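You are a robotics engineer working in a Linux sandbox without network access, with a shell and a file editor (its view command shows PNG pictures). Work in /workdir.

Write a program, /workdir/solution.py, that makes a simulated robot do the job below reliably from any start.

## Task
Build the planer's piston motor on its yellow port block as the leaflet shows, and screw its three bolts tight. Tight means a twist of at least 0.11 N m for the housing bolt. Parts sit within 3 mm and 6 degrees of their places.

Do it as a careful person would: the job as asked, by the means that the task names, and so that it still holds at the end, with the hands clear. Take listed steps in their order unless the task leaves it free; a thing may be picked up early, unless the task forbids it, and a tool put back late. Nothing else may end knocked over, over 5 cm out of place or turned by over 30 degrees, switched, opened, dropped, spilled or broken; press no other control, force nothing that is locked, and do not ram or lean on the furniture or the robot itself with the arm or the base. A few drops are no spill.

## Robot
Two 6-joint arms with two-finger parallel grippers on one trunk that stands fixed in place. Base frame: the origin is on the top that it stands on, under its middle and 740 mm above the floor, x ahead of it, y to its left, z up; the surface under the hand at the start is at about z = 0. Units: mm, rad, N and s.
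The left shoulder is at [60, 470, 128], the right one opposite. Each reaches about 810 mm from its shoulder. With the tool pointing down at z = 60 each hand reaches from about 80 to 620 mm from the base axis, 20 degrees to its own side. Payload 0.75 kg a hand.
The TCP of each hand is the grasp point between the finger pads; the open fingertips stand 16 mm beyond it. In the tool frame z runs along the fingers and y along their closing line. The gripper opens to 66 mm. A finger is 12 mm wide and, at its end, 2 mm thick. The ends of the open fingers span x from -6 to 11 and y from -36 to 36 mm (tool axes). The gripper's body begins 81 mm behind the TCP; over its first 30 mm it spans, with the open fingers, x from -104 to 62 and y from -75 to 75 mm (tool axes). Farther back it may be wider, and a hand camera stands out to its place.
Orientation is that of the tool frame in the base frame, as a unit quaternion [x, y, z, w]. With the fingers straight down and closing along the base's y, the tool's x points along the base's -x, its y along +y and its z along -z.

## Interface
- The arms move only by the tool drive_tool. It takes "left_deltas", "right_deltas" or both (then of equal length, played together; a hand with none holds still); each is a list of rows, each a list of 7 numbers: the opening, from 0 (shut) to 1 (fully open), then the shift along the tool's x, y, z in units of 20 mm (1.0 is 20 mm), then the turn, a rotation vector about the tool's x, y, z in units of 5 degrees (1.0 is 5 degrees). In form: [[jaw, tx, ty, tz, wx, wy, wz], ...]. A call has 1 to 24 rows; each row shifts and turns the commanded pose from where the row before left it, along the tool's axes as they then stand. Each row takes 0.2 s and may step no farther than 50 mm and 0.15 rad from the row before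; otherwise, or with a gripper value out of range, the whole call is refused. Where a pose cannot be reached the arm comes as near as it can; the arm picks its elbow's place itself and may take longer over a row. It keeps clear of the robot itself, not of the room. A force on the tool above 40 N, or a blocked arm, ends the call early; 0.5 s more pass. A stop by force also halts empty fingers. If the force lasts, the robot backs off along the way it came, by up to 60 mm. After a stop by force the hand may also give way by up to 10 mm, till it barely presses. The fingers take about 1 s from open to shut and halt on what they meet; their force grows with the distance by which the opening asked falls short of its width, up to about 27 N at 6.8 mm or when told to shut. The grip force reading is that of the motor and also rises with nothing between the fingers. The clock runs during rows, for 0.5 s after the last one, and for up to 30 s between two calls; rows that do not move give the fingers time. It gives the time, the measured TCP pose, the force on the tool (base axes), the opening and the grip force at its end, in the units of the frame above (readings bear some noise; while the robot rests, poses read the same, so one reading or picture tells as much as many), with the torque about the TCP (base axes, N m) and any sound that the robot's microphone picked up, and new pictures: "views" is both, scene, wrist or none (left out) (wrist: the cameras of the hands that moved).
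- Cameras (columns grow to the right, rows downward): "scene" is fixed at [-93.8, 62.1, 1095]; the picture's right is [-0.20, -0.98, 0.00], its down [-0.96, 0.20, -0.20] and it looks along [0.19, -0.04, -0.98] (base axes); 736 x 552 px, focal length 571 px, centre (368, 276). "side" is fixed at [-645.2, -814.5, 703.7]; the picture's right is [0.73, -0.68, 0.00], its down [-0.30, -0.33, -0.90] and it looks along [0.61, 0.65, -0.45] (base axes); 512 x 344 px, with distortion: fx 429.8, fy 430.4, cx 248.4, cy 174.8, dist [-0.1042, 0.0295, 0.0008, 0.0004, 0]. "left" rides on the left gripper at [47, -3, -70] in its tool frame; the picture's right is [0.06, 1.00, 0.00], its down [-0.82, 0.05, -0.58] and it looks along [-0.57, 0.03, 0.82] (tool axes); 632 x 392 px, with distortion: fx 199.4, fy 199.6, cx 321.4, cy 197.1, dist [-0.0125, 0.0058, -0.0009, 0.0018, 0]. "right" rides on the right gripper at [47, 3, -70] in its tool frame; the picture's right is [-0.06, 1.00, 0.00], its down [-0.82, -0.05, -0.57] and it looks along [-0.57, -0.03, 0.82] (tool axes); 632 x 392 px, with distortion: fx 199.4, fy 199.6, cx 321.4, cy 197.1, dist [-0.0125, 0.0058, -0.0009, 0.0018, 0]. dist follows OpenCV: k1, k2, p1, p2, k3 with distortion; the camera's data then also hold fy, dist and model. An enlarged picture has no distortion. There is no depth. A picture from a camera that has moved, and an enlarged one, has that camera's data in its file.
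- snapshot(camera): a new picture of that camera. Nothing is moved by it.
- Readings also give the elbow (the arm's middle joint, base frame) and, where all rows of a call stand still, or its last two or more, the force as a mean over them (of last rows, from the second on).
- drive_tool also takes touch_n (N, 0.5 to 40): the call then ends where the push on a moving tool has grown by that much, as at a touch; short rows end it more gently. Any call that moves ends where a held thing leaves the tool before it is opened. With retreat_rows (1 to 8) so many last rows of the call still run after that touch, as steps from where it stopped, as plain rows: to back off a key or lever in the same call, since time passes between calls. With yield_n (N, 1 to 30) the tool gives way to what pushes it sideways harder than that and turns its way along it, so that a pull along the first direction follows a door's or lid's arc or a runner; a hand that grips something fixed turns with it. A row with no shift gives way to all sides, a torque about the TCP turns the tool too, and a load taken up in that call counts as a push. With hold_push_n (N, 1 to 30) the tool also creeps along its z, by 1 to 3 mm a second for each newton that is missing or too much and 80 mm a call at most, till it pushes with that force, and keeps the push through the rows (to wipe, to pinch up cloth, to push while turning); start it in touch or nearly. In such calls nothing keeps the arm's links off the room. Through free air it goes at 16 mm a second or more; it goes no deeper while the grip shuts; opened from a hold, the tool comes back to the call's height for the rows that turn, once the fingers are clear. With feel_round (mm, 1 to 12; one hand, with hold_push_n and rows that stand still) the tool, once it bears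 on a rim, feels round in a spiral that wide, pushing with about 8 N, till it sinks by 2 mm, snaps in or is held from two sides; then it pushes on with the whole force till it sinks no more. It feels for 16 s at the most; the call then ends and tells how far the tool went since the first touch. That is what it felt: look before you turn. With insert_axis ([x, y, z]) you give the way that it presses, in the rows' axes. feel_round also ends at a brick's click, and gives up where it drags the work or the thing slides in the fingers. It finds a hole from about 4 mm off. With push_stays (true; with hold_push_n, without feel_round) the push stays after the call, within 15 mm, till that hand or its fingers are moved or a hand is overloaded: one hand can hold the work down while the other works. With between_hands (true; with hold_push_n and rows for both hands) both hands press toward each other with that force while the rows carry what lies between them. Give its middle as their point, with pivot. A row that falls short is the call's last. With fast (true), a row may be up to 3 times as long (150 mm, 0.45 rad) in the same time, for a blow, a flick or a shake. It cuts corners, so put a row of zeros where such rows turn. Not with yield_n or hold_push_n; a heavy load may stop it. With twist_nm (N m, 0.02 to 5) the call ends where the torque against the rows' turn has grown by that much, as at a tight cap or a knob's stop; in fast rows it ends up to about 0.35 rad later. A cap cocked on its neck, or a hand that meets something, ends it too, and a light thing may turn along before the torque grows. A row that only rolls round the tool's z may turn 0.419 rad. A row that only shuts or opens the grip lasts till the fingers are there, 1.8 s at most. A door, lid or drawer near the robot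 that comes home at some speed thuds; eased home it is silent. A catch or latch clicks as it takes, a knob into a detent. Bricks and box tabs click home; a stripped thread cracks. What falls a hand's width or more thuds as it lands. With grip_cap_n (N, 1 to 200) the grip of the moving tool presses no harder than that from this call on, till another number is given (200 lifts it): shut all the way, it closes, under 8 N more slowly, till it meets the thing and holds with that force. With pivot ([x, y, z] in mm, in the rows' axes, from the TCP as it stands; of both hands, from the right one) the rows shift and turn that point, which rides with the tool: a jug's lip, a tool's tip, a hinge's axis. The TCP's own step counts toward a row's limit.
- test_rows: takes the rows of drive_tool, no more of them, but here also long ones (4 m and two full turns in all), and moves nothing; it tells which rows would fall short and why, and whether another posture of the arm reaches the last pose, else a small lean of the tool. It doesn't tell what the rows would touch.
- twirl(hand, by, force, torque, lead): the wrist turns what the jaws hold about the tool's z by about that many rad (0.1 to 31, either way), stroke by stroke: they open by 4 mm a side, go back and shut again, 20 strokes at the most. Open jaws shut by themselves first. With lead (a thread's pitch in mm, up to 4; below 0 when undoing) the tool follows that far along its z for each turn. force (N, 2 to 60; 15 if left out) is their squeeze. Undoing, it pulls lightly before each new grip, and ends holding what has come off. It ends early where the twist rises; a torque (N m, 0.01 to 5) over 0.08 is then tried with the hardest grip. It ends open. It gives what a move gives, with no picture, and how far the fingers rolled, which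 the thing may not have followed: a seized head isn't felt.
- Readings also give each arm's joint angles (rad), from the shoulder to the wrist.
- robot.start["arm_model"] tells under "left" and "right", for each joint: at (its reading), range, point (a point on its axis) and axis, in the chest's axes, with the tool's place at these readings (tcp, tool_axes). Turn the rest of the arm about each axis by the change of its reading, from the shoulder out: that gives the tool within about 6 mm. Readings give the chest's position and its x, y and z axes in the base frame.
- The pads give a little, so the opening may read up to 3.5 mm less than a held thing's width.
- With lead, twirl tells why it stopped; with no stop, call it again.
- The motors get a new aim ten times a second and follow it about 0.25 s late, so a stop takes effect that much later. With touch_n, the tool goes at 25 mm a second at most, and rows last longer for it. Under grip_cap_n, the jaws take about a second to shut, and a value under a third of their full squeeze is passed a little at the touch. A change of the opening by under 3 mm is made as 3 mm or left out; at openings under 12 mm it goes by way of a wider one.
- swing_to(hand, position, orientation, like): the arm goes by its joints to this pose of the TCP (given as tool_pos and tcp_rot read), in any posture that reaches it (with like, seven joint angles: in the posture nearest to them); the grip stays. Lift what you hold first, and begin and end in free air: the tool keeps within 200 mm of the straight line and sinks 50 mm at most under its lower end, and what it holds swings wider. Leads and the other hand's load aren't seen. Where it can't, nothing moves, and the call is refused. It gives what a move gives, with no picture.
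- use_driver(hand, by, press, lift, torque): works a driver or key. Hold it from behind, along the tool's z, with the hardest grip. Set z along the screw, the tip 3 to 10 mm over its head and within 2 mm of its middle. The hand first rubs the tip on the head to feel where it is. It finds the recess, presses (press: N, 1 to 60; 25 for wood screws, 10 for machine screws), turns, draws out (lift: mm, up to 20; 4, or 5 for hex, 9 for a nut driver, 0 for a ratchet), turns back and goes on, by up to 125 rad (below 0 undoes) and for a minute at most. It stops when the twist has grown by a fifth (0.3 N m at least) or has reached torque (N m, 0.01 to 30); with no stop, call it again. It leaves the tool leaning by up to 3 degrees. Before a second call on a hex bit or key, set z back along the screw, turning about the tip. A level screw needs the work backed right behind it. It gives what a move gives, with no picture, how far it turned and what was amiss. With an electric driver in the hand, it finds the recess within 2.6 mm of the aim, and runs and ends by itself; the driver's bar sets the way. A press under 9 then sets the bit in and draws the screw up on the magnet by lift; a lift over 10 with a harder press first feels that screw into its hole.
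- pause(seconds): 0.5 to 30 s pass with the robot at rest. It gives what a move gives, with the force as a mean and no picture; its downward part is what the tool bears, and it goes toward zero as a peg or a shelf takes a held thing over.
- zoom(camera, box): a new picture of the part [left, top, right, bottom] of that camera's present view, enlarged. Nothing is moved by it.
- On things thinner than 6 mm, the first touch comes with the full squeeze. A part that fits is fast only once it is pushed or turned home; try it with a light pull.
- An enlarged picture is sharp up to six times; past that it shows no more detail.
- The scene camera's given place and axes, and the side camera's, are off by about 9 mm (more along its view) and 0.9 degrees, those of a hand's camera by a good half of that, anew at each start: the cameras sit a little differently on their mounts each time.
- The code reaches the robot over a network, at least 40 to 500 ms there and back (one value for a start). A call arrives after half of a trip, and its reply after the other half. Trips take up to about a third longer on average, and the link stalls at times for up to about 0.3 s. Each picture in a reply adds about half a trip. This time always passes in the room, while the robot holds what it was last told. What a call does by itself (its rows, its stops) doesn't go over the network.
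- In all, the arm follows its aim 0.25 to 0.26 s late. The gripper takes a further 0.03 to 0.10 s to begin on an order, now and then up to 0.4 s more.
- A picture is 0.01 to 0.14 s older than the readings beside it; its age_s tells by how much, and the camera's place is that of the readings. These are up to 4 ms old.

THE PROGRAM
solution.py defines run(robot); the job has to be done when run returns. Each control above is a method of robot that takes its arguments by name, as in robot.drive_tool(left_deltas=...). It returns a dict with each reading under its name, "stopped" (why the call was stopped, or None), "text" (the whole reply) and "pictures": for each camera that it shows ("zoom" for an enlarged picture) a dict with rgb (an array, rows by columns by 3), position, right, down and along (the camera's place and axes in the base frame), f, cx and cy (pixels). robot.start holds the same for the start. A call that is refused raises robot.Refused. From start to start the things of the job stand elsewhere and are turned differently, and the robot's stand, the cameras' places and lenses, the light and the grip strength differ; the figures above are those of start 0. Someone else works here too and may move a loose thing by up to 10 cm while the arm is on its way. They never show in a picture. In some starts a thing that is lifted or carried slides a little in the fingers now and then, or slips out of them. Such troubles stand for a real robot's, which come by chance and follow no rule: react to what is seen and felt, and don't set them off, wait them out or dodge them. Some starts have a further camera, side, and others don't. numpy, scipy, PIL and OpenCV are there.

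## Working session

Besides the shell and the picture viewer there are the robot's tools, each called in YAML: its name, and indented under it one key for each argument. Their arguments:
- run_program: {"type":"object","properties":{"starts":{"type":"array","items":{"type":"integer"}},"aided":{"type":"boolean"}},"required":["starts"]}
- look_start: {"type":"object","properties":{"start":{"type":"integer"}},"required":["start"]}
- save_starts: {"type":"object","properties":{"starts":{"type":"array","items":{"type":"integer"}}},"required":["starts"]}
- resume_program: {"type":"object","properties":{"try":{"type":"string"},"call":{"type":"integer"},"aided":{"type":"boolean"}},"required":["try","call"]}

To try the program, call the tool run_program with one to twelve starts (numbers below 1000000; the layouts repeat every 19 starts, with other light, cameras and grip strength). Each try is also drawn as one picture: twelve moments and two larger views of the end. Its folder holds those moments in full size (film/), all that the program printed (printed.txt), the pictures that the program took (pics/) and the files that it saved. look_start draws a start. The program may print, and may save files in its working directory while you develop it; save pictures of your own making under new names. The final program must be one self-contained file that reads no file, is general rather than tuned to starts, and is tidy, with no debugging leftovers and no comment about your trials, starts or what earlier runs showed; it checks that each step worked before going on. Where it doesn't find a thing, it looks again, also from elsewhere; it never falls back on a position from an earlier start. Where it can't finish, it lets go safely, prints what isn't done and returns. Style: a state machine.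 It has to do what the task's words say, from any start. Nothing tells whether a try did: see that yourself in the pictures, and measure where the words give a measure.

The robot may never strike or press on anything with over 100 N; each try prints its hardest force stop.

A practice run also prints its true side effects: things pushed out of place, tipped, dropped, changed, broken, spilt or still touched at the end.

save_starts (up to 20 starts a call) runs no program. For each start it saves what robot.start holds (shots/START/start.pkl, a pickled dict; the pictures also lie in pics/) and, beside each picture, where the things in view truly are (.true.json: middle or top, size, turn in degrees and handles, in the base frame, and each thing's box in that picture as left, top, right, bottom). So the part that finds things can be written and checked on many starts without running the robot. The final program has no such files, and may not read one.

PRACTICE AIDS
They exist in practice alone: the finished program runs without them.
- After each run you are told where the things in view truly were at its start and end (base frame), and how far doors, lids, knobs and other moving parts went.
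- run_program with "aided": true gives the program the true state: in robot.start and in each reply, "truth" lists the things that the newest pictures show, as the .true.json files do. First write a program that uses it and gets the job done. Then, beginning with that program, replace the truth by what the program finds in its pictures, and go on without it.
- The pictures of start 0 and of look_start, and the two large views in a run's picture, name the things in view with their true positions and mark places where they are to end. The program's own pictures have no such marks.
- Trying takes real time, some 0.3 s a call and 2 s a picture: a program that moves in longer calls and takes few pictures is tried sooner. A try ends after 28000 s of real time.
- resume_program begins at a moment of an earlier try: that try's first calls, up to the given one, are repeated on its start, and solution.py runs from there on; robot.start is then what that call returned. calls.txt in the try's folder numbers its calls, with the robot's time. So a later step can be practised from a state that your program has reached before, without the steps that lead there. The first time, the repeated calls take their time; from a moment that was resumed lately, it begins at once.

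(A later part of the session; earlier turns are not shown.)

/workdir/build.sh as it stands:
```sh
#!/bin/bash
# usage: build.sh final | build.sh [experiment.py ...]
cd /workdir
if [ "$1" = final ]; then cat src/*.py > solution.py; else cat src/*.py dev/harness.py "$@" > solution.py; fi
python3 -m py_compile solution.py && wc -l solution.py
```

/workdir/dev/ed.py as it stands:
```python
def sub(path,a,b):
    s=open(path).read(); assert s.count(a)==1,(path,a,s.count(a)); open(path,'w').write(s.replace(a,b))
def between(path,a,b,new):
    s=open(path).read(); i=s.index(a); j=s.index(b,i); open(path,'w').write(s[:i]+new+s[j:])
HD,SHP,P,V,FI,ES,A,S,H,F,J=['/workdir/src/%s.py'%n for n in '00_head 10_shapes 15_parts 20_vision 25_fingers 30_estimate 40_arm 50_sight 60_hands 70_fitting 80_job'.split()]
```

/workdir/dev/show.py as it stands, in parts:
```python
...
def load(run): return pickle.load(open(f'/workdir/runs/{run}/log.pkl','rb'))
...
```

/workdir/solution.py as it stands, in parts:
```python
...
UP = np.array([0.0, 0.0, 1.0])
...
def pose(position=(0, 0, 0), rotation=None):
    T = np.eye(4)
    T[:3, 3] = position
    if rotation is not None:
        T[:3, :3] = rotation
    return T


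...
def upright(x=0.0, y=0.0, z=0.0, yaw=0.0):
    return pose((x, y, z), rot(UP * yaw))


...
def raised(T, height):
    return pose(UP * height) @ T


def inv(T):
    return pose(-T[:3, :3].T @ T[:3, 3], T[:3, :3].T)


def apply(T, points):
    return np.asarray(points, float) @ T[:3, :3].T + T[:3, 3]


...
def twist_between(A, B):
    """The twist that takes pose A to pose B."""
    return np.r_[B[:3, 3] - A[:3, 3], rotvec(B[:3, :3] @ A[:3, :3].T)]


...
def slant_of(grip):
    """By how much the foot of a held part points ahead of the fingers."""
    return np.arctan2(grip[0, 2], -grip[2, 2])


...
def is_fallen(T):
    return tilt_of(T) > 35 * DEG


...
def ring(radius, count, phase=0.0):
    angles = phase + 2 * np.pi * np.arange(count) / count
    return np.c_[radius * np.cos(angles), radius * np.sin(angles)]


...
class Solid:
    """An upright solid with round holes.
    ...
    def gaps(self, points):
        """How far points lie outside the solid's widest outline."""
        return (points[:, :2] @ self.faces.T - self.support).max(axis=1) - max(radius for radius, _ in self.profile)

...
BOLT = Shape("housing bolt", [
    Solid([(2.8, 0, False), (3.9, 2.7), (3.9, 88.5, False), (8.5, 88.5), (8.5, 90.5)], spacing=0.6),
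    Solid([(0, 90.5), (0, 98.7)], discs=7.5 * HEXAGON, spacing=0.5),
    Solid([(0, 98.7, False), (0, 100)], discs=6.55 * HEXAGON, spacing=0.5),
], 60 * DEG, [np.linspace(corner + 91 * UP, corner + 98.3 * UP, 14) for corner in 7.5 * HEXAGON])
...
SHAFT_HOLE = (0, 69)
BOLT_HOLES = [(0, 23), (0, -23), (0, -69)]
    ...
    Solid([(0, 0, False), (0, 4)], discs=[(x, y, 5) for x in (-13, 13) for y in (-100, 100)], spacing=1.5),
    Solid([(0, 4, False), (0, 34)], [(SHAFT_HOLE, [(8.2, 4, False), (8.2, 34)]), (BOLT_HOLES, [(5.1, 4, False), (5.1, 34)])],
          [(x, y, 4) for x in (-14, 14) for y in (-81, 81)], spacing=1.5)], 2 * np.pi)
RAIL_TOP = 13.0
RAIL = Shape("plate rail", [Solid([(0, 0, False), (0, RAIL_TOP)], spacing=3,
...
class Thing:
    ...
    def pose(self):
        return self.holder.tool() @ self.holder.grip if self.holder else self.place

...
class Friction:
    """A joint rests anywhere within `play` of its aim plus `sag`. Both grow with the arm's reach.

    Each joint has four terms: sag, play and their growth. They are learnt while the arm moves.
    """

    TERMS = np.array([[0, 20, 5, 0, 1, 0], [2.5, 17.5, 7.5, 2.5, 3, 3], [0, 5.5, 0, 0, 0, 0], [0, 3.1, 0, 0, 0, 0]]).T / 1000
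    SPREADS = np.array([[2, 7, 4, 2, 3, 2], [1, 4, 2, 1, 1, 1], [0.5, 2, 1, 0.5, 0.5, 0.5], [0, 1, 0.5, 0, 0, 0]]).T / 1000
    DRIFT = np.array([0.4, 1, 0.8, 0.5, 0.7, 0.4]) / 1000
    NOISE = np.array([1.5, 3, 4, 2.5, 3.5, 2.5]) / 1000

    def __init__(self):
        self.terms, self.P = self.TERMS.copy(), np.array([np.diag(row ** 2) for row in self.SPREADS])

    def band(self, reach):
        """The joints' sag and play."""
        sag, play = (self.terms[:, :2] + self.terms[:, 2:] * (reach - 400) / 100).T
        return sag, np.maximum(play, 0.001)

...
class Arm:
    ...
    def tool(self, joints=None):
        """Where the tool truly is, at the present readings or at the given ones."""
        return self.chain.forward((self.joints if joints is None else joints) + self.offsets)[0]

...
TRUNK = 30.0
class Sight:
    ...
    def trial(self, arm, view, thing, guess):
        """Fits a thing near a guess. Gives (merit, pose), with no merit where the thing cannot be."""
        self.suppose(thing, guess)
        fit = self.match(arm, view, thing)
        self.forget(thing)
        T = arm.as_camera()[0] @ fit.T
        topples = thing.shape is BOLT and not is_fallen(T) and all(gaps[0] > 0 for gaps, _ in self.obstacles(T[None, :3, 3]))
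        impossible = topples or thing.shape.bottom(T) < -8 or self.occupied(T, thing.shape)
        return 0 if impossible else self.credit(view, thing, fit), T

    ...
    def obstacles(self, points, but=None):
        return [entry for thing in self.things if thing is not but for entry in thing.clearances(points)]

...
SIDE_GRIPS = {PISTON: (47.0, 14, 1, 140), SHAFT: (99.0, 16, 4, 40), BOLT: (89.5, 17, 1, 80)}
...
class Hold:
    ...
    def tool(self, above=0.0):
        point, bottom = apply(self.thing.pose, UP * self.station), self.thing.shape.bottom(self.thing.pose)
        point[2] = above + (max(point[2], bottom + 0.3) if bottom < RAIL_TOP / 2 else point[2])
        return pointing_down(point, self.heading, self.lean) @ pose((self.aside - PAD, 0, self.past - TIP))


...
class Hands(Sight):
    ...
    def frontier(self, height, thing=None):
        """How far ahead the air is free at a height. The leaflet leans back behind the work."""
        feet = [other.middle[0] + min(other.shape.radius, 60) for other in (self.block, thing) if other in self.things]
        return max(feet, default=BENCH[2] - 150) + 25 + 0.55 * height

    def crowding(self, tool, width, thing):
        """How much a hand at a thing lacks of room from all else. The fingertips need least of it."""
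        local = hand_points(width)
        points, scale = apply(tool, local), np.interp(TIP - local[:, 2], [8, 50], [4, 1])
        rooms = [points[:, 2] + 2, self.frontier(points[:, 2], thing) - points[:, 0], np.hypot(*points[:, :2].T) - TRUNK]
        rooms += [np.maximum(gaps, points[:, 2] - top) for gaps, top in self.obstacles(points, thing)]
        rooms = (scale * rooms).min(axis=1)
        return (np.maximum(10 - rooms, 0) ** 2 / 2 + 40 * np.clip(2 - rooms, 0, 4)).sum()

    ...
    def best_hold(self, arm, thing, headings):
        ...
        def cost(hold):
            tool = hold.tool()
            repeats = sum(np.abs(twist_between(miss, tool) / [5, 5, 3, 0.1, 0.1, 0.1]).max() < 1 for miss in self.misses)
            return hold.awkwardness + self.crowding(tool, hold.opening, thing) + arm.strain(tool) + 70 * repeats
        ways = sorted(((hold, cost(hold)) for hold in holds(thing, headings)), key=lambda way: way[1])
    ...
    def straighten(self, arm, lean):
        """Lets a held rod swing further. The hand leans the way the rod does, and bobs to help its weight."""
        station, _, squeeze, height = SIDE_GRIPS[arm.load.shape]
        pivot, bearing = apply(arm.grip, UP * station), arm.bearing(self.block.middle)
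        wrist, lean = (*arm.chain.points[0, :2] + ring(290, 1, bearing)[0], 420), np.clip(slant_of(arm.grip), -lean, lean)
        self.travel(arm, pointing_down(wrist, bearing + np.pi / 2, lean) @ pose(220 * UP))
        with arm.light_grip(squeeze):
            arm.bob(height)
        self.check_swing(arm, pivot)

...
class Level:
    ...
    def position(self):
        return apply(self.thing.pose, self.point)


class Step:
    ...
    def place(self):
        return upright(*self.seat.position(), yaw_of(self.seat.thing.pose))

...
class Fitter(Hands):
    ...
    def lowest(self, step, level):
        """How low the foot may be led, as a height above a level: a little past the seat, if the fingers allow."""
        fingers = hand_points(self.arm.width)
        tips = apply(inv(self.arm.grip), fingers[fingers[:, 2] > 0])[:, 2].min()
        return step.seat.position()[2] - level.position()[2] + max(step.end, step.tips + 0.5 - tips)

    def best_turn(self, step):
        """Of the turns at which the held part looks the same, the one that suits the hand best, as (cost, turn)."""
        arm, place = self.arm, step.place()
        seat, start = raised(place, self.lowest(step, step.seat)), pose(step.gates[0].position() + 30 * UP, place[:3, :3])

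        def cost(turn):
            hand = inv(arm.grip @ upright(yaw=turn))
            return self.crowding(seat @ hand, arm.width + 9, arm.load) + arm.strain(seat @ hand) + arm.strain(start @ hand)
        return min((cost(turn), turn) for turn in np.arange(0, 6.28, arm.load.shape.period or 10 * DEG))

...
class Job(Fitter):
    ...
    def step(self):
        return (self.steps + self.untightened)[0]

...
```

```bash
cd /workdir; cat src/20_vision.py; cat dev/harness.py
```

```text
# --------------------------------------------------------------------------------------- vision

class View:
    """A picture without distortion. `mask` marks the pixels to ignore, such as those of the fingers."""

    def __init__(self, picture):
        self.rgb = picture["rgb"]
        self.f = picture["f"]
        self.centre = np.array([picture["cx"], picture["cy"]]) - 0.5
        axes = np.array([picture["right"], picture["down"], picture["along"]], float).T
        self.given = pose(picture["position"], Rotation.from_matrix(axes).as_matrix())
        self.image = cv2.GaussianBlur(32 * np.sqrt(self.rgb.astype(np.float32) + 16), (0, 0), 0.8)
        self.lightness = 2 * np.log(np.median(self.image[::8, ::8, 1]))
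        self.mask = np.zeros(self.rgb.shape[:2], np.uint8)

    def project(self, points):
        """Pixels of points given in the camera's frame."""
        return self.f * points[..., :2] / np.maximum(points[..., 2:], 1.0) + self.centre

    def shows(self, pixels, border=3):
        height, width = self.mask.shape
        u, v = np.round(pixels).astype(int).T
        inside = (u >= border) & (u < width - border) & (v >= border) & (v < height - border)
        inside[inside] = self.mask[v[inside], u[inside]] == 0
        return inside

    def sample(self, image, pixels):
        u, v = (np.ascontiguousarray(pixels[..., i], np.float32) for i in (0, 1))
        return cv2.remap(image, u, v, cv2.INTER_LINEAR, borderMode=cv2.BORDER_REPLICATE)

    def tints(self, pixels):
        """How much warmer than wood the colour is, and how black: both cold and darker than most of the picture."""
        red, green, blue = np.moveaxis(2 * np.log(self.sample(self.image, pixels)), -1, 0)
        warmth, darkness = red - blue - 0.35, np.clip((self.lightness - green) / 0.7, 0, 1)
        return np.dstack([np.clip(warmth, -0.3, 0.55), darkness * np.clip((-0.1 - warmth) / 0.3, 0, 1)])

    def normals(self, points, tangents):
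        """Pixels of edge points, and the edges' normals in the picture."""
        pixels = self.project(points)
        step = self.project(points + 0.01 * tangents) - pixels
        step /= np.linalg.norm(step, axis=1, keepdims=True) + 1e-12
        return pixels, np.c_[step[:, 1], -step[:, 0]]

    def crossings(self, pixels, normals, reach):
        """Offsets and strengths (0 to 1) of the picture's edges that cross the given normals."""
        offsets = np.arange(-reach - 2, reach + 3, dtype=float)
        along = np.c_[-normals[:, 1], normals[:, 0]]
        line = pixels[:, None] + offsets[:, None] * normals[:, None]
        left, middle, right = (self.sample(self.image, line + k * along[:, None]) for k in (-1.2, 0, 1.2))
        smooth = (left + middle + right) / 3
        slope = np.linalg.norm(smooth[:, 2:] - smooth[:, :-2], axis=2) / 2
        askew = np.linalg.norm(right - left, axis=2)[:, 2:-2] / 2.4
        before, here, after = slope[:, :-2], slope[:, 1:-1], slope[:, 2:]
        peak = (here > before) & (here >= after)
        shift = np.where(peak, 0.5 * (before - after) / np.minimum(before - 2 * here + after, -1e-6), 0)
        clear = np.maximum(here - 1.5 * askew, 0)
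        return offsets[2:-2] + shift, np.where(peak, clear ** 2 / (clear ** 2 + 12.0 ** 2), 0)


def visible_edges(view, shape, T, others=()):
    """The shape's edge points that the view shows, with their directions, in the camera's frame.

    T is its pose in that frame. `others` lists what may hide it, as (shape, pose less T's position).
    """
    points, tangents = shape.contours(inv(T)[:3, 3])
    points, tangents = apply(T, points), tangents @ T[:3, :3].T
    keep = np.flatnonzero((points[:, 2] > 10) & view.shows(view.project(points)))
    screens = [(screen, pose(T[:3, 3]) @ place, -1.0) for screen, place in others]
    for screen, place, slack in screens + [(shape, T, 0.12)]:
        back = inv(place)
        keep = keep[~screen.hides(apply(back, points[keep]), back[:3, 3], slack)]
    return points[keep], tangents[keep]


class Fit:
    """A pose in the camera's frame, and what the picture tells of it.

    `support` (0 to 1) is how well the picture bears it out at `count` edge points; `merit` is that
    less a toll for straying from where it was expected.
    """

    def __init__(self, T, count=0, support=0.0, merit=0.0, information=np.zeros((6, 6))):
        self.T, self.count, self.support, self.merit, self.information = T, count, support, merit, information


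def pixel_jacobian(view, points, normals, origin):
    """How edge points move along their normals under a twist about `origin`."""
    scale = view.f / points[:, 2:]
    pull = scale * np.c_[normals, -(normals * points[:, :2]).sum(axis=1) / points[:, 2]]
    return np.c_[pull, np.cross(points - origin, pull)]


def fit_edges(view, shape, T, prior, doubt, others, blur):
    """Refines a pose T whose edges may be off by `blur` pixels. `doubt` is the prior's covariance."""
    stiffness = np.linalg.inv(doubt)
    for stage, sigma in enumerate([s for s in (8, 5, 3, 2, 1.4) if s <= blur] + [1.0, 0.8]):
        if stage % 2 == 0:
            points, tangents = visible_edges(view, shape, T, others)
            if len(points) < 12:
                return Fit(prior)
            local, local_tangents = apply(inv(T), points), tangents @ T[:3, :3]
        anchors, normals = view.normals(apply(T, local), local_tangents @ T[:3, :3].T)
        offsets, strengths = view.crossings(anchors, normals, int(2.5 * sigma + 2))
        for _ in range(6):
            points = apply(T, local)
            gaps = offsets - ((view.project(points) - anchors) * normals).sum(axis=1)[:, None]
            votes = strengths * np.exp(-0.5 * (gaps / sigma) ** 2)
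            total = votes.sum(axis=1)
            pulls = (votes * gaps).sum(axis=1) / (total + 1e-9)
            weights = total / (total + 0.25) / (6 * sigma ** 2)
            J = pixel_jacobian(view, points, normals, T[:3, 3])
            information = J.T @ (J * weights[:, None])
            T = moved(T, np.linalg.solve(information + stiffness,
                                         J.T @ (weights * pulls) + stiffness @ twist_between(T, prior)))
    support, stray = votes.max(axis=1).mean(), twist_between(prior, T)
    return Fit(T, len(points), support, support - 0.004 * stray @ stiffness @ stray, information)


def shift_search(view, points, tangents, reach):
    """The turn about the camera, by up to `reach` pixels, that lays edge points best on the picture's edges."""
    pixels, normals = view.normals(points, tangents)
    scale = min(1.0, 24 / reach)
    reach = int(np.ceil(reach * scale))
    field = edge_field(cv2.resize(view.image, None, fx=scale, fy=scale, interpolation=cv2.INTER_AREA))
    field = cv2.copyMakeBorder(field, *[reach + 1] * 4, cv2.BORDER_CONSTANT, value=0)
    u, v = np.round((pixels + 0.5) * scale - 0.5).astype(int).T + 1
    template = np.zeros((np.ptp(v) + 1, np.ptp(u) + 1, 2), np.float32)
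    np.add.at(template, (v - v.min(), u - u.min()), doubled(normals))
    window = field[v.min():v.max() + 2 * reach + 1, u.min():u.max() + 2 * reach + 1]
    shift = (np.array(cv2.minMaxLoc(cv2.matchTemplate(window, template, cv2.TM_CCORR))[3]) - reach) / scale
    middle = pixels.mean(axis=0) - view.centre
    a, b = (np.r_[p, view.f] / np.linalg.norm(np.r_[p, view.f]) for p in (middle, middle + shift))
    return rot(np.cross(a, b))


def locate(view, shape, prior, doubt, others=()):
    """Fits a shape that is expected at `prior`, searching as widely as the covariance `doubt` asks."""
    points, tangents = visible_edges(view, shape, prior, others)
    if len(points) < 12:
        return Fit(prior)
    J = pixel_jacobian(view, points, view.normals(points, tangents)[1], prior[:3, 3])
    blur = np.sqrt(((J @ doubt) * J).sum(axis=1).max())
    axis = prior[:3, 2]
    swing = min(2 * np.sqrt(axis @ doubt[3:, 3:] @ axis), shape.period / 2)
    count = int(swing * shape.radius / 3 + 0.5)
    seeds = [prior @ upright(yaw=yaw) for yaw in np.arange(-count, count + 1) * swing / (count + 0.5)]
    lean = np.sqrt(np.linalg.eigvalsh(prior[:3, :2].T @ doubt[3:, 3:] @ prior[:3, :2])[0])
    if lean * shape.height > 8:
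        seeds += [prior @ pose(rotation=rot([x, y, 0])) for x, y in np.r_[ring(0.7 * lean, 6), ring(1.4 * lean, 10)]]
    fits = []
    for T in seeds:
        fits.append(fit_edges(view, shape, T, prior, doubt, others, min(blur + 1, 3)))
        points, tangents = visible_edges(view, shape, T, others)
        if blur > 3 and len(points) >= 12:
            turn = shift_search(view, points, tangents, 2.5 * blur)
            T = pose(turn @ T[:3, 3], (turn if blur > 25 else np.eye(3)) @ T[:3, :3])
            fits.append(fit_edges(view, shape, T, prior, doubt, others, 2 + blur / 4))
    return max(fits, key=lambda fit: fit.merit)


def tint_pattern(shape, eye):
    """Points on a rod and beside it, as seen from the eye, with weights for their tints."""
    side, points, weights = np.cross(UP, eye) / np.hypot(*eye[:2]), [], []
    for z0, z1, on, beside, tint in TINTS[shape][1]:
        for offsets, sign in (([on, 0.6 * on], 1), ([beside, beside + 2], -1)):
            patch = [UP * z + side * y for z in np.arange(z0, z1, 2) for y in np.r_[offsets, np.negative(offsets)]]
            points += patch
            weights += [np.multiply(tint, sign / len(patch))] * len(patch)
    return np.array(points), np.array(weights)


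def tint_merit(view, shape, T):
    """What the colours say for (above 0) or against a rod that is seen from the side at T."""
    points, weights = tint_pattern(shape, inv(T)[:3, 3])
    pixels = view.project(apply(T, points))
    return (weights * view.tints(pixels[None])[0])[view.shows(pixels)].sum() - TINTS[shape][0]


def doubled(directions):
    """Directions as vectors at twice their angle, so that opposite ones are alike."""
    x, y = directions[..., 0], directions[..., 1]
    return np.stack([x * x - y * y, 2 * x * y], axis=-1)


def edge_field(image, soften=1.0):
    """Each pixel's edge direction as a doubled vector, of length near 1 on a clear edge."""
    slopes = np.stack([cv2.Sobel(image, cv2.CV_32F, 1, 0), cv2.Sobel(image, cv2.CV_32F, 0, 1)], axis=-1) / 8
    field = doubled(slopes).sum(axis=2) / ((slopes ** 2).sum(axis=(2, 3)) + 14.0 ** 2)[..., None]
    return cv2.GaussianBlur(field.astype(np.float32), (0, 0), soften)


def attitudes(shape, floors, tilts, step):
    """Poses of a shape that rests on a floor with its middle over the origin, `step` mm apart at its ends."""
    poses = []
    for tilt in tilts:
        lever = max(shape.height * np.sin(tilt), shape.radius) / 2 if tilt else shape.radius
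        for yaw in np.arange(0, (2 * np.pi if tilt else shape.period) + 1e-6, step / lever):
            T = pose(rotation=rot(UP * yaw) @ rot([0, tilt, 0])) @ pose(-shape.middle)
            poses += [raised(T, floor - shape.bottom(T)) for floor in floors]
    return poses


def flattened(shape, T, eye):
    """What a shape should look like from the eye, cast onto the nearest of a few levels.

    Gives points there, each with the weights for its edge's doubled direction and for its tints.
    """
    local = apply(inv(T), eye)
    points, tangents = shape.contours(local)
    shown = ~shape.hides(points, local, 0.12)
    points, tangents = apply(T, points[shown]), tangents[shown] @ T[:3, :3].T
    tangents = tangents - (eye - points) / (eye - points)[:, 2:] * tangents[:, 2:]
    lengths = np.linalg.norm(tangents, axis=1, keepdims=True) + 1e-9
    weights = np.c_[-doubled(tangents / lengths) * np.minimum(lengths, 1), np.zeros((len(points), 2))]
    weights /= np.sqrt(np.minimum(lengths, 1).sum())
    if shape in RODS:
        patch, tints = tint_pattern(shape, local)
        points, weights = np.r_[points, apply(T, patch)], np.r_[weights, np.c_[0 * tints, 12 * tints]]
    rays = (eye - points) / (eye - points)[:, 2:]
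    return np.round(points + rays * (np.round(points[:, 2:] / 6) * 6 - points[:, 2:]), 3), weights


def plan_search(view, camera, shape, floors, tilts, area, count):
    """The `count` places in an area (x0, y0, x1, y1) where a shape matches the picture best, as (score, pose)."""
    cell = np.clip(max(shape.radius, shape.height / 2) / 28, 1.0, 2.5)
    eye = camera[:3, 3] - np.array([area[0] + area[2], area[1] + area[3], 0]) / 2
    margin = int((max(shape.radius, shape.height / 2 * any(tilts)) + 16) / cell)
    xs, ys = (area[i] + cell * np.arange(-margin, int((area[i + 2] - area[i]) / cell) + margin + 1) for i in (0, 1))
    grid = np.stack(np.meshgrid(xs, ys), axis=-1)
    image = cv2.GaussianBlur(view.image, (0, 0), max(0.3, 0.4 * cell * view.f / np.linalg.norm(eye)))

    @functools.lru_cache(None)
    def field(z):
        pixels = view.project(apply(inv(camera), np.dstack([grid, np.full(grid.shape[:2], z)])))
        shown = view.shows(pixels.reshape(-1, 2)).reshape(*grid.shape[:2], 1)
        return np.dstack([edge_field(view.sample(image, pixels)), view.tints(pixels)]) * shown

    poses = attitudes(shape, floors, tilts, 2 * cell)
    height, width = len(ys) - 2 * margin, len(xs) - 2 * margin
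    best, owner = np.full((height, width), -1.0), 0
    for index, T in enumerate(poses):
        points, weights = flattened(shape, T, eye)
        cells, score = np.clip(np.round(points[:, :2] / cell).astype(int) + margin, 0, 2 * margin), 0
        for z in np.unique(points[:, 2]):
            u, v = cells[points[:, 2] == z].T
            template = np.zeros((np.ptp(v) + 1, np.ptp(u) + 1, 4), np.float32)
            np.add.at(template, (v - v.min(), u - u.min()), weights[points[:, 2] == z])
            window = field(z)[v.min():v.max() + height, u.min():u.max() + width]
            score = score + cv2.matchTemplate(window, template, cv2.TM_CCORR)
        best, owner = np.maximum(best, score), np.where(score > best, index, owner)
    places = []
    for _ in range(count):
        v, u = np.unravel_index(best.argmax(), best.shape)
        places.append((best[v, u], pose((xs[u + margin], ys[v + margin], 0)) @ poses[owner[v, u]]))
        cv2.circle(best, (int(u), int(v)), int(15 / cell), -1.0, -1)
    return places


# ======================= DEV HARNESS
import pickle, time, os, sys, io, traceback
np.set_printoptions(linewidth=200, suppress=True, precision=2)
CAP=[4800]; LOG=[]; FITS=[]; CALL=[0]; T0=time.time()
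_note=open('notes.txt','a',buffering=1)
def note(*a): print('[%d]'%CALL[0],*a,file=_note)
TR={}
def log_truth(tr):
    for t in (tr['things'] if isinstance(tr,dict) else tr):
        k=t.get('name'); v=[t.get(a) for a in('centre','yaw','tilt')]
        key=(k,str(v))
        if key not in TR: TR[key]=1; note('     truth',k,v)
class Rec:
    def __init__(s, robot): s.r=robot; s.start=robot.start; s.Refused=robot.Refused; s.tag=''; s.last=robot.start
    def __getattr__(s,n):
        f=getattr(s.r,n)
        def g(**k):
            CALL[0]+=1
            if n=='test_rows': return f(**k)
            if time.time()-T0>CAP[0]: raise TimeoutError('dev cap')
            o=f(**k)
            for c,p in (o.get('pictures') or {}).items(): p['call']=CALL[0]
            r={a:b for a,b in o.items() if a not in('pictures',)}
            if n=='zoom': r['cam']={a:b for a,b in o['pictures']['zoom'].items() if a!='rgb'}
            else:
                s.last=o
                if n in('drive_tool','swing_to') and not o.get('stopped'): r.pop('text',None)
            if o.get('stopped'): note(n,'STOPPED',o.get('stopped'))
            if o.get('truth'): log_truth(o['truth'])
            for a in o:
                if 'sound' in a or 'heard' in a: note('SOUND',a,o[a])
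            LOG.append((CALL[0],n,s.tag,k,r))
            return o
        return g
_vi=View.__init__
def _view_init(self,p): _vi(self,p); self.call=p.get('call',0)
View.__init__=_view_init
_locate=locate
def locate(view,shape,prior,doubt,others=(),**k):
    t=time.process_time(); f=_locate(view,shape,prior,doubt,others,**k); d=twist_between(prior,f.T)
    R=prior[:3,:3]
    FITS.append(dict(call=view.call,shape=shape.name,prior=prior,doubt=doubt,others=[(s.name,T) for s,T in others],T=f.T,support=f.support,merit=f.merit,mask=cv2.imencode('.png',view.mask)[1]))
    note('   fit %-16s f%4d sup %.2f mer %.2f d'%(shape.name,view.f,f.support,f.merit),d[:3]@R,np.degrees(d[3:]@R),'chi %.1f cpu %.2f'%(np.sqrt(d@np.linalg.solve(doubt,d)),time.process_time()-t))
    return f
class _P(pickle.Pickler):
    def persistent_id(s,o):
        if isinstance(o,Rec): return ('robot',0)
        if isinstance(o,Shape): return ('shape',o.name)
        if isinstance(o,type) and globals().get(o.__name__) is o: return ('class',o.__name__)
        if isinstance(o,np.ndarray) and o.ndim==3 and o.size>100000: return ('none',0)
def checkpoint(obj,name):
    with open('state_%04d_%s.pkl'%(CALL[0],name),'wb') as f: _P(f).dump(obj)
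    if name.startswith('check'): dump()
def restore(path,robot):
    class U(pickle.Unpickler):
        def persistent_load(s,i):
            if i[0]=='robot': return robot
            if i[0]=='none': return None
            if i[0]=='class': return globals()[i[1]]
            return [v for v in globals().values() if isinstance(v,Shape) and v.name==i[1]][0]
    CALL[0]=int(os.path.basename(path).split('_')[1])
    return U(open(path,'rb')).load()
def dump():
    pickle.dump((LOG,FITS),open('log.pkl','wb'))
def run(robot):
    cv2.setNumThreads(1)
    rob=Rec(robot)
    try: dev_main(rob)
    except Exception: traceback.print_exc(limit=-4,file=sys.stdout); note(traceback.format_exc())
    finally: dump(); print('calls',CALL[0],'wall %.0f cpu %.0f'%(time.time()-T0,time.process_time()))
_follow=Arm.follow
def follow(self,path,free=True):
    q0=self.joints; _follow(self,path,free); J=self.chain.forward(self.joints)[1]; e=self.joints-path[-1]
    note('  mv',self.name[0],'n',len(path),'dq',np.round(1000*(path[-1]-q0)).astype(int),'mm',np.round(J[:3]@e,1),'tcp',np.round(self.tool()[:3,3],1),'' if free else 'contact')
Arm.follow=follow
START=int(os.getcwd().split('start')[-1].split('_')[0])
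def _state(name):
    f=getattr(Job,name)
    def g(self):
        left=self.steps+self.untightened; st=left[0] if left else None
        note('STATE',name,st and st.part.shape.name,len(self.steps),'t=%.0f'%self.robot.last['time'])
        try: r=f(self)
        except Exception as e:
            note('TROUBLE',name,st and st.part.shape.name,len(self.steps),repr(e)[:200]); self.next='recover'; checkpoint(self,'trouble%d'%len(self.steps)); dump(); raise
        finally:
            if name=='check':
                e=twist_between(st.place(),st.part.pose); note('PLACED',st.part.shape.name,e[:3],e[3:]/DEG)
        if name=='fetch': note('GRASPED',st.part.shape.name,self.arm.width,self.arm.grip[:3,3],rotvec(self.arm.grip[:3,:3]@DOWN)/DEG)
        if name in('survey','measure'):
            for t in self.things: note('   at',t.shape.name,t.pose[:3,3],'%.1f'%(yaw_of(t.pose)/DEG))
        if name in('check','measure','tighten','fetch'): self.next=r.__name__; checkpoint(self,'%s%d'%(name,len(self.steps)))
        return r
    g.__name__=name; setattr(Job,name,g)
for _n in 'survey measure fetch shift hang fit check start_thread tighten recover find give_up release finish'.split(): _state(_n)
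_height=Fitter.height
def _h(self,step,level):
    h=_height(self,step,level); c=sys._getframe(1).f_code.co_name
    if c in('enter','insert','sink','tighten') and (CALL[0],id(level))!=getattr(self,'_l',0): note(' h',c,'z%.0f'%level.position()[2],step.part.pose[:3,3]-level.position(),'F',self.robot.last[self.arm.name+'_force']); self._l=(CALL[0],id(level))
    return h
Fitter.height=_h
_cg=Sight.check_grip
def _cg2(self,arm,view):
    g=arm.grip; _cg(self,arm,view); d=twist_between(g,arm.grip)
    if np.abs(d[:3]).max()>1.5 or np.abs(d[3:]).max()>0.03: note('SLID',arm.load.shape.name,d[:3],d[3:]/DEG)
Sight.check_grip=_cg2
_roll=Arm.roll
def _roll2(self,a,p,**k):
    r=_roll(self,a,p,**k); note(' roll %.2f'%a,'q %.2f'%self.joints[5],'twist',self.twist,'w',self.width,'STOP' if r else ''); return r
Arm.roll=_roll2
_confirm=Hands.confirm
MERITS=[]
_match=Sight.match
def _match2(self,eye,view,thing):
    f=_match(self,eye,view,thing); MERITS.append((thing,f.merit*min(1,f.count/120))); return f
Sight.match=_match2
def _confirm2(self,thing,guess,*a):
    MERITS.clear(); r=_confirm(self,thing,guess,*a); note('CONFIRM',thing.shape.name,r,np.array([m for t,m in MERITS if t is thing]),apply(guess,thing.shape.middle),'%.0f'%(tilt_of(guess)/DEG),'->',thing.middle,'%.0f'%(tilt_of(thing.pose)/DEG)); return r
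Hands.confirm=_confirm2
_comb=Hands.comb
def _comb2(self,thing,area,floors,turn):
    r=_comb(self,thing,area,floors,turn); note('COMB',np.round(area),turn,[np.round(apply(T,thing.shape.middle)).tolist() for T in r]); return r
Hands.comb=_comb2
_cs=Sight.check_swing
def _cs2(self,arm,pivot):
    _cs(self,arm,pivot); p=arm.load; note('SWUNG',p.shape.name,'tilt %.0f slant %.0f'%(tilt_of(p.pose)/DEG,slant_of(arm.grip)/DEG),p.middle,'w',arm.width,'pivot',apply(inv(arm.grip),pivot))
Sight.check_swing=_cs2
_bh=Hands.best_hold
def _bh2(self,arm,thing,headings):
    c=CALL[0]; h,cost=_bh(self,arm,thing,headings); note('HOLD',thing.shape.name,'%.0f/%.0f/%.1f'%(h.station,h.width,h.past),'cost %.0f crowd %.0f'%(cost,self.crowding(h.tool(),h.opening,thing)),'head %.0f lean %.0f'%(h.heading/DEG,h.lean/DEG),h.tool()[:3,3],'tests',CALL[0]-c); return h,cost
Hands.best_hold=_bh2
def resume(rob,run,name):
    import glob
    job=restore(sorted(glob.glob('/workdir/runs/%s/state_*_%s.pkl'%(run,name)))[0],rob); return job
def dev_main(rob):
    job=Job(rob); job.run(job.survey)
```

```bash
cd /workdir; grep -E "TROUBLE|SWUNG|HOLD|GRASPED" runs/047_start53/notes.txt | cut -c1-200 | sed -n 14,75p; echo; for d in runs/0{3,4}*; do n=$(grep -c "SWUNG piston" $d/notes.txt 2>/dev/null); [ "${n:-0}" -gt 0 ] && echo $d $(grep "SWUNG piston" $d/notes.txt | awk '{print $7}' | tr '\n' ' ') w $(grep "SWUNG piston" $d/notes.txt | head -1| sed 's/.* w //'); done
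```

```text
[235] HOLD piston 41/14/0.0 cost 0 crowd 0 head 90 lean 0 [  54.35 -164.74   63.01] tests 1
[246] GRASPED piston 12.2 [ 1.21  0.12 59.67] [-0.01  0.42 89.91]
[266] HOLD piston 41/14/0.0 cost 0 crowd 0 head 75 lean 0 [ 100.96 -256.68   63.19] tests 1
[279] GRASPED piston 12.2 [ 1.74 -0.39 58.9 ] [ 0.76  0.51 74.69]
[294] HOLD piston 41/14/0.0 cost 0 crowd 0 head 75 lean 0 [ 100.85 -210.68   63.15] tests 1
[306] GRASPED piston 12.2 [ 1.75 -0.4  59.06] [ 0.67  0.39 74.69]
[322] HOLD piston 41/14/0.0 cost 0 crowd 0 head 75 lean 0 [ 100.74 -164.68   63.1 ] tests 1
[335] GRASPED piston 12.2 [ 2.12  0.42 59.25] [-0.04  1.01 74.95]
[350] HOLD piston 41/14/0.0 cost 0 crowd 0 head 60 lean 0 [ 147.32 -256.72   63.28] tests 1
[362] GRASPED piston 12.2 [ 2.75  0.15 59.8 ] [ 0.07  0.84 59.72]
[385] HOLD piston 41/14/0.0 cost 0 crowd 0 head 75 lean 0 [ 146.85 -210.57   63.24] tests 1
[397] GRASPED piston 12.2 [ 2.32  0.1  59.83] [ 0.19  0.78 74.83]
[414] HOLD piston 41/14/0.0 cost 0 crowd 0 head 75 lean 0 [ 146.74 -164.57   63.2 ] tests 1
[427] GRASPED piston 12.2 [ 1.92  0.25 59.48] [-0.01  0.8  75.08]
[445] HOLD piston 47/14/4.5 cost 18 crowd 17 head 43 lean 0 [  47.99 -190.91   37.99] tests 1
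[448] TROUBLE fetch piston 7 Trouble('the piston is not where it should be')
[458] HOLD piston 47/14/3.9 cost 9 crowd 3 head 45 lean -11 [  47.46 -187.23   38.99] tests 1
[480] SWUNG piston tilt 99 slant 100 [  60.2  -172.95   90.25] w 12.2 pivot [-1.54 -0.45 47.88]
[480] GRASPED piston 12.2 [-44.85   0.31   6.99] [ 130.16  -16.48 -110.25]
[486] SWUNG piston tilt 105 slant 95 [  89.86 -173.88  194.03] w 12.2 pivot [-0.1  -0.19 47.03]
[492] SWUNG piston tilt 108 slant 93 [  70.78 -167.98  199.31] w 12.2 pivot [-0.14  0.13 47.05]
[498] SWUNG piston tilt 116 slant 92 [  35.34 -160.14  214.17] w 12.2 pivot [ 0.33  0.08 46.8 ]
[504] SWUNG piston tilt 126 slant 91 [   1.26 -149.03  240.72] w 12.2 pivot [ 0.53  0.08 46.69]
[510] SWUNG piston tilt 135 slant 91 [ -25.02 -136.3   264.36] w 12.2 pivot [-0.48 -0.15 47.19]
[510] TROUBLE hang piston 7 Trouble('the piston does not swing upright')
[517] SWUNG piston tilt 92 slant 82 [  87.97 -174.52  185.49] w 12.2 pivot [-0.21 -0.06 47.3 ]
[523] SWUNG piston tilt 94 slant 79 [  67.53 -167.32  193.94] w 12.2 pivot [-0.06  0.02 46.99]
[529] SWUNG piston tilt 102 slant 77 [  36.25 -154.92  210.58] w 12.2 pivot [ 0.35  0.11 46.64]
[535] SWUNG piston tilt 111 slant 76 [  -0.92 -141.69  233.93] w 12.2 pivot [-0.19 -0.1  47.18]
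[541] SWUNG piston tilt 121 slant 76 [ -27.75 -135.41  264.34] w 12.2 pivot [-0.26 -0.08 47.19]
[541] TROUBLE hang piston 7 Trouble('the piston does not swing upright')
[548] SWUNG piston tilt 85 slant 75 [  86.72 -171.    187.69] w 12.2 pivot [-0.48 -0.14 47.49]
[554] SWUNG piston tilt 87 slant 72 [  66.06 -168.72  188.94] w 12.2 pivot [ 0.03 -0.02 46.97]
[560] SWUNG piston tilt 96 slant 71 [  30.88 -156.69  206.  ] w 12.2 pivot [ 0.45  0.19 46.41]
[566] SWUNG piston tilt 105 slant 70 [  -1.23 -144.84  230.25] w 12.2 pivot [ 0.41  0.11 46.45]
[572] SWUNG piston tilt 114 slant 69 [ -29.06 -138.91  263.37] w 12.2 pivot [ 0.48  0.25 46.23]
[572] TROUBLE hang piston 7 Trouble('the piston does not swing upright')
[579] SWUNG piston tilt 78 slant 68 [  89.39 -171.34  181.61] w 12.2 pivot [-1.03 -0.28 48.34]
[585] SWUNG piston tilt 83 slant 67 [  69.21 -169.4   187.37] w 12.2 pivot [-0.44 -0.25 47.61]
[591] SWUNG piston tilt 91 slant 66 [  32.73 -156.06  202.42] w 12.2 pivot [ 0.29  0.1  46.56]
[597] SWUNG piston tilt 100 slant 65 [  -1.29 -143.83  227.09] w 12.2 pivot [ 0.3   0.09 46.48]
[603] SWUNG piston tilt 109 slant 64 [ -30.51 -138.37  259.35] w 12.2 pivot [ 0.41  0.2  46.24]
[603] TROUBLE hang piston 7 Trouble('the piston does not swing upright')
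[610] SWUNG piston tilt 73 slant 63 [  87.85 -173.76  179.93] w 12.2 pivot [-0.36  0.   47.55]
[616] SWUNG piston tilt 78 slant 62 [  67.98 -169.78  183.42] w 12.2 pivot [-0.76 -0.4  48.24]
[622] SWUNG piston tilt 86 slant 61 [  30.93 -155.58  204.39] w 12.2 pivot [ 0.15  0.06 46.74]
[628] SWUNG piston tilt 95 slant 60 [  -2.16 -143.87  228.27] w 12.2 pivot [ 0.32  0.08 46.34]
[634] SWUNG piston tilt 105 slant 60 [ -30.13 -136.61  257.95] w 12.2 pivot [ 0.43  0.21 46.05]
[651] HOLD drive shaft 90/16/0.0 cost 0 crowd 0 head 60 lean 0 [ 246.37 -162.62  112.38] tests 1
[664] GRASPED drive shaft 15.1 [  1.97  -0.72 108.85] [ 0.36 -0.15 59.56]
[697] HOLD thrust plate -2/59/0.0 cost 0 crowd 0 head 270 lean 0 [ 74.6  326.86  29.63] tests 1
[709] GRASPED thrust plate 58.3 [ 0.83  0.06 17.76] [ -0.09   0.01 -93.29]
[729] HOLD motor housing 83/31/0.0 cost 0 crowd 0 head 315 lean 9 [235.41 286.58 101.16] tests 1
[740] GRASPED motor housing 30.6 [ 14.76   0.27 100.71] [ -5.7    8.26 -68.37]
[785] HOLD housing bolt 93/13/0.0 cost 1 crowd 0 head 30 lean 12 [ 244.04 -212.    115.15] tests 1
[797] GRASPED housing bolt 11.9 [ 20.24  -1.09 112.8 ] [ 3.41 10.65 30.11]
[845] HOLD housing bolt 93/13/0.0 cost 0 crowd 0 head 29 lean 12 [ 243.94 -257.83  115.04] tests 1
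[859] GRASPED housing bolt 11.9 [ 18.69   0.23 112.1 ] [ 2.4  10.09 30.02]
[896] HOLD housing bolt 93/13/0.0 cost 0 crowd 0 head 30 lean 12 [ 243.97 -303.9   114.88] tests 1
[908] GRASPED housing bolt 11.9 [ 17.88   0.27 112.93] [ 2.5  10.45 30.39]

runs/031_start0 12.93 w 12.4 pivot [ 0.05 -0.06 47.01]
runs/031_start1 219.9 -43.82 197.11 w 12.2 pivot [-2.75 0.75 46.9 ]
runs/032_start1 25 25 25 25 w 12.2 pivot [ 0.07 0.23 46.42]
runs/033_start0 89 88 87 87 86 w 12.5 pivot [ 0.36 0.01 46.75]
runs/033_start1 88 85 85 85 54 88 87 87 87 87 w 12.2 pivot [ 0.38 -0.32 46.65]
runs/033_start3 49 48 31 17 17 87 89 88 88 87 w 12.5 pivot [-0.23 0.16 47.32]
runs/035_start0 88 26 27 16 10 89 77 7 89 47 -50 -46 -46 w 12.4 pivot [-0.62 -0.24 47.46]
runs/035_start1 54 -48 -45 -34 -32 w 12.2 pivot [-0.71 0.04 48.46]
runs/035_start3 67 -41 -10 88 0 98 2 89 -12 -13 -13 -12 w 12.5 pivot [-0.26 0.12 47.36]
runs/037_start0 70 11 w 12.4 pivot [-0.45 -0. 47.46]
runs/037_start2 58 w 12.5 pivot [-0.21 0.02 47.17]
runs/037_start3 70 -2 w 12.5 pivot [-0.77 0.19 47.69]
runs/040_start0 88 19 19 19 19 19 w 12.4 pivot [-0.05 -0.01 47.01]
runs/040_start1 64 13 w 12.2 pivot [-0.81 -0.11 48.38]
runs/040_start3 54 31 31 31 31 31 88 6 w 12.5 pivot [-0.17 -0.13 46.92]
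runs/040_start4 47 34 34 11 50 33 33 17 16 16 w 12.4 pivot [-0.1 -0.03 46.75]
runs/045_start1 88 51 34 34 34 11 w 12.2 pivot [ 0.16 0.16 46.82]
runs/045_start10 74 34 33 33 33 15 w 12.4 pivot [-1.34 0.14 48.12]
runs/047_start53 100 95 93 92 91 91 82 79 77 76 76 75 72 71 70 69 68 67 66 65 64 63 62 61 60 60 w 12.2 pivot [-1.54 -0.45 47.88]
```

```bash
cd /workdir; cat > dev/e48.py <<'EOF'
from ed import *
sub(P, '''    Solid([(0, 4, False), (0, 34)], [(SHAFT_HOLE, [(8.2, 4, False), (8.2, 34)]), (BOLT_HOLES, [(5.1, 4, False), (5.1, 34)])],
''', '''    Solid([(0, 4, False), (0, 34)],
          [(SHAFT_HOLE, [(8.2, 4, False), (8.2, 34)]), (BOLT_HOLES, [(5.1, 4, False), (5.1, 34)])],
''')
sub(A, '''    TERMS = np.array([[0, 20, 5, 0, 1, 0], [2.5, 17.5, 7.5, 2.5, 3, 3], [0, 5.5, 0, 0, 0, 0], [0, 3.1, 0, 0, 0, 0]]).T / 1000
    SPREADS = np.array([[2, 7, 4, 2, 3, 2], [1, 4, 2, 1, 1, 1], [0.5, 2, 1, 0.5, 0.5, 0.5], [0, 1, 0.5, 0, 0, 0]]).T / 1000
''', '''    TERMS = np.array([[0, 20, 5, 0, 1, 0], [2.5, 17.5, 7.5, 2.5, 3, 3],
                      [0, 5.5, 0, 0, 0, 0], [0, 3.1, 0, 0, 0, 0]]).T / 1000
    SPREADS = np.array([[2, 7, 4, 2, 3, 2], [1, 4, 2, 1, 1, 1],
                        [0.5, 2, 1, 0.5, 0.5, 0.5], [0, 1, 0.5, 0, 0, 0]]).T / 1000
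''')
sub(S, '''        topples = thing.shape is BOLT and not is_fallen(T) and all(gaps[0] > 0 for gaps, _ in self.obstacles(T[None, :3, 3]))
''', '''        stands_free = not is_fallen(T) and all(gaps[0] > 0 for gaps, _ in self.obstacles(T[None, :3, 3]))
        topples = thing.shape is BOLT and stands_free
''')
sub(H, '''        rooms = [points[:, 2] + 2, self.frontier(points[:, 2], thing) - points[:, 0], np.hypot(*points[:, :2].T) - TRUNK]
        rooms += [np.maximum(gaps, points[:, 2] - top) for gaps, top in self.obstacles(points, thing)]
''', '''        x, y, z = points.T
        rooms = [z + 2, self.frontier(z, thing) - x, np.hypot(x, y) - TRUNK]
        rooms += [np.maximum(gaps, z - top) for gaps, top in self.obstacles(points, thing)]
''')
sub(H, '''            tool = hold.tool()
            repeats = sum(np.abs(twist_between(miss, tool) / [5, 5, 3, 0.1, 0.1, 0.1]).max() < 1 for miss in self.misses)
''', '''            tool, alike = hold.tool(), [5, 5, 3, 0.1, 0.1, 0.1]
            repeats = sum((np.abs(twist_between(miss, tool)) < alike).all() for miss in self.misses)
''')
sub(H, '''        """Lets a held rod swing further. The hand leans the way the rod does, and bobs to help its weight."""
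        station, _, squeeze, height = SIDE_GRIPS[arm.load.shape]
        pivot, bearing = apply(arm.grip, UP * station), arm.bearing(self.block.middle)
        wrist, lean = (*arm.chain.points[0, :2] + ring(290, 1, bearing)[0], 420), np.clip(slant_of(arm.grip), -lean, lean)
''', '''        """Lets a held rod swing further. The hand leans to hold it more nearly level, and bobs to help its weight."""
        station, _, squeeze, height = SIDE_GRIPS[arm.load.shape]
        pivot, bearing, slant = apply(arm.grip, UP * station), arm.bearing(self.block.middle), slant_of(arm.grip)
        wrist = (*arm.chain.points[0, :2] + ring(290, 1, bearing)[0], 420)
        lean = np.sign(slant) * min(lean, abs(slant), np.pi / 2 - abs(slant))
''')
sub(F, '''        arm, place = self.arm, step.place()
        seat, start = raised(place, self.lowest(step, step.seat)), pose(step.gates[0].position() + 30 * UP, place[:3, :3])

        def cost(turn):
            hand = inv(arm.grip @ upright(yaw=turn))
            return self.crowding(seat @ hand, arm.width + 9, arm.load) + arm.strain(seat @ hand) + arm.strain(start @ hand)
''', '''        arm, seat = self.arm, raised(step.place(), self.lowest(step, step.seat))
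        start = pose(step.gates[0].position() + 30 * UP, seat[:3, :3])

        def cost(turn):
            hand = inv(arm.grip @ upright(yaw=turn))
            strain = arm.strain(seat @ hand) + arm.strain(start @ hand)
            return self.crowding(seat @ hand, arm.width + 9, arm.load) + strain
''')
EOF
cd dev && python3 e48.py; cd ..; ./build.sh final; awk 'length > 120 {print FILENAME": "FNR": "length}' solution.py; python3 -m pyflakes solution.py 2>&1 | head; diff <(cat dev/src_047/*.py) solution.py | head -80; grep -nE "open\(|pickle|/workdir|truth" solution.py
```

```text
2074 solution.py
python3.13: No module named pyflakes
336c336,337
<     Solid([(0, 4, False), (0, 34)], [(SHAFT_HOLE, [(8.2, 4, False), (8.2, 34)]), (BOLT_HOLES, [(5.1, 4, False), (5.1, 34)])],
---
>     Solid([(0, 4, False), (0, 34)],
>           [(SHAFT_HOLE, [(8.2, 4, False), (8.2, 34)]), (BOLT_HOLES, [(5.1, 4, False), (5.1, 34)])],
791,792c792,795
<     TERMS = np.array([[0, 20, 5, 0, 1, 0], [2.5, 17.5, 7.5, 2.5, 3, 3], [0, 5.5, 0, 0, 0, 0], [0, 3.1, 0, 0, 0, 0]]).T / 1000
<     SPREADS = np.array([[2, 7, 4, 2, 3, 2], [1, 4, 2, 1, 1, 1], [0.5, 2, 1, 0.5, 0.5, 0.5], [0, 1, 0.5, 0, 0, 0]]).T / 1000
---
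>     TERMS = np.array([[0, 20, 5, 0, 1, 0], [2.5, 17.5, 7.5, 2.5, 3, 3],
>                       [0, 5.5, 0, 0, 0, 0], [0, 3.1, 0, 0, 0, 0]]).T / 1000
>     SPREADS = np.array([[2, 7, 4, 2, 3, 2], [1, 4, 2, 1, 1, 1],
>                         [0.5, 2, 1, 0.5, 0.5, 0.5], [0, 1, 0.5, 0, 0, 0]]).T / 1000
1242c1245,1246
<         topples = thing.shape is BOLT and not is_fallen(T) and all(gaps[0] > 0 for gaps, _ in self.obstacles(T[None, :3, 3]))
---
>         stands_free = not is_fallen(T) and all(gaps[0] > 0 for gaps, _ in self.obstacles(T[None, :3, 3]))
>         topples = thing.shape is BOLT and stands_free
1381,1382c1385,1387
<         rooms = [points[:, 2] + 2, self.frontier(points[:, 2], thing) - points[:, 0], np.hypot(*points[:, :2].T) - TRUNK]
<         rooms += [np.maximum(gaps, points[:, 2] - top) for gaps, top in self.obstacles(points, thing)]
---
>         x, y, z = points.T
>         rooms = [z + 2, self.frontier(z, thing) - x, np.hypot(x, y) - TRUNK]
>         rooms += [np.maximum(gaps, z - top) for gaps, top in self.obstacles(points, thing)]
1513,1514c1518,1519
<             tool = hold.tool()
<             repeats = sum(np.abs(twist_between(miss, tool) / [5, 5, 3, 0.1, 0.1, 0.1]).max() < 1 for miss in self.misses)
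---
>             tool, alike = hold.tool(), [5, 5, 3, 0.1, 0.1, 0.1]
>             repeats = sum((np.abs(twist_between(miss, tool)) < alike).all() for miss in self.misses)
1555c1560
<         """Lets a held rod swing further. The hand leans the way the rod does, and bobs to help its weight."""
---
>         """Lets a held rod swing further. The hand leans to hold it more nearly level, and bobs to help its weight."""
1557,1558c1562,1564
<         pivot, bearing = apply(arm.grip, UP * station), arm.bearing(self.block.middle)
<         wrist, lean = (*arm.chain.points[0, :2] + ring(290, 1, bearing)[0], 420), np.clip(slant_of(arm.grip), -lean, lean)
---
>         pivot, bearing, slant = apply(arm.grip, UP * station), arm.bearing(self.block.middle), slant_of(arm.grip)
>         wrist = (*arm.chain.points[0, :2] + ring(290, 1, bearing)[0], 420)
>         lean = np.sign(slant) * min(lean, abs(slant), np.pi / 2 - abs(slant))
1663,1664c1669,1670
<         arm, place = self.arm, step.place()
<         seat, start = raised(place, self.lowest(step, step.seat)), pose(step.gates[0].position() + 30 * UP, place[:3, :3])
---
>         arm, seat = self.arm, raised(step.place(), self.lowest(step, step.seat))
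>         start = pose(step.gates[0].position() + 30 * UP, seat[:3, :3])
1668c1674,1675
<             return self.crowding(seat @ hand, arm.width + 9, arm.load) + arm.strain(seat @ hand) + arm.strain(start @ hand)
---
>             strain = arm.strain(seat @ hand) + arm.strain(start @ hand)
>             return self.crowding(seat @ hand, arm.width + 9, arm.load) + strain
```

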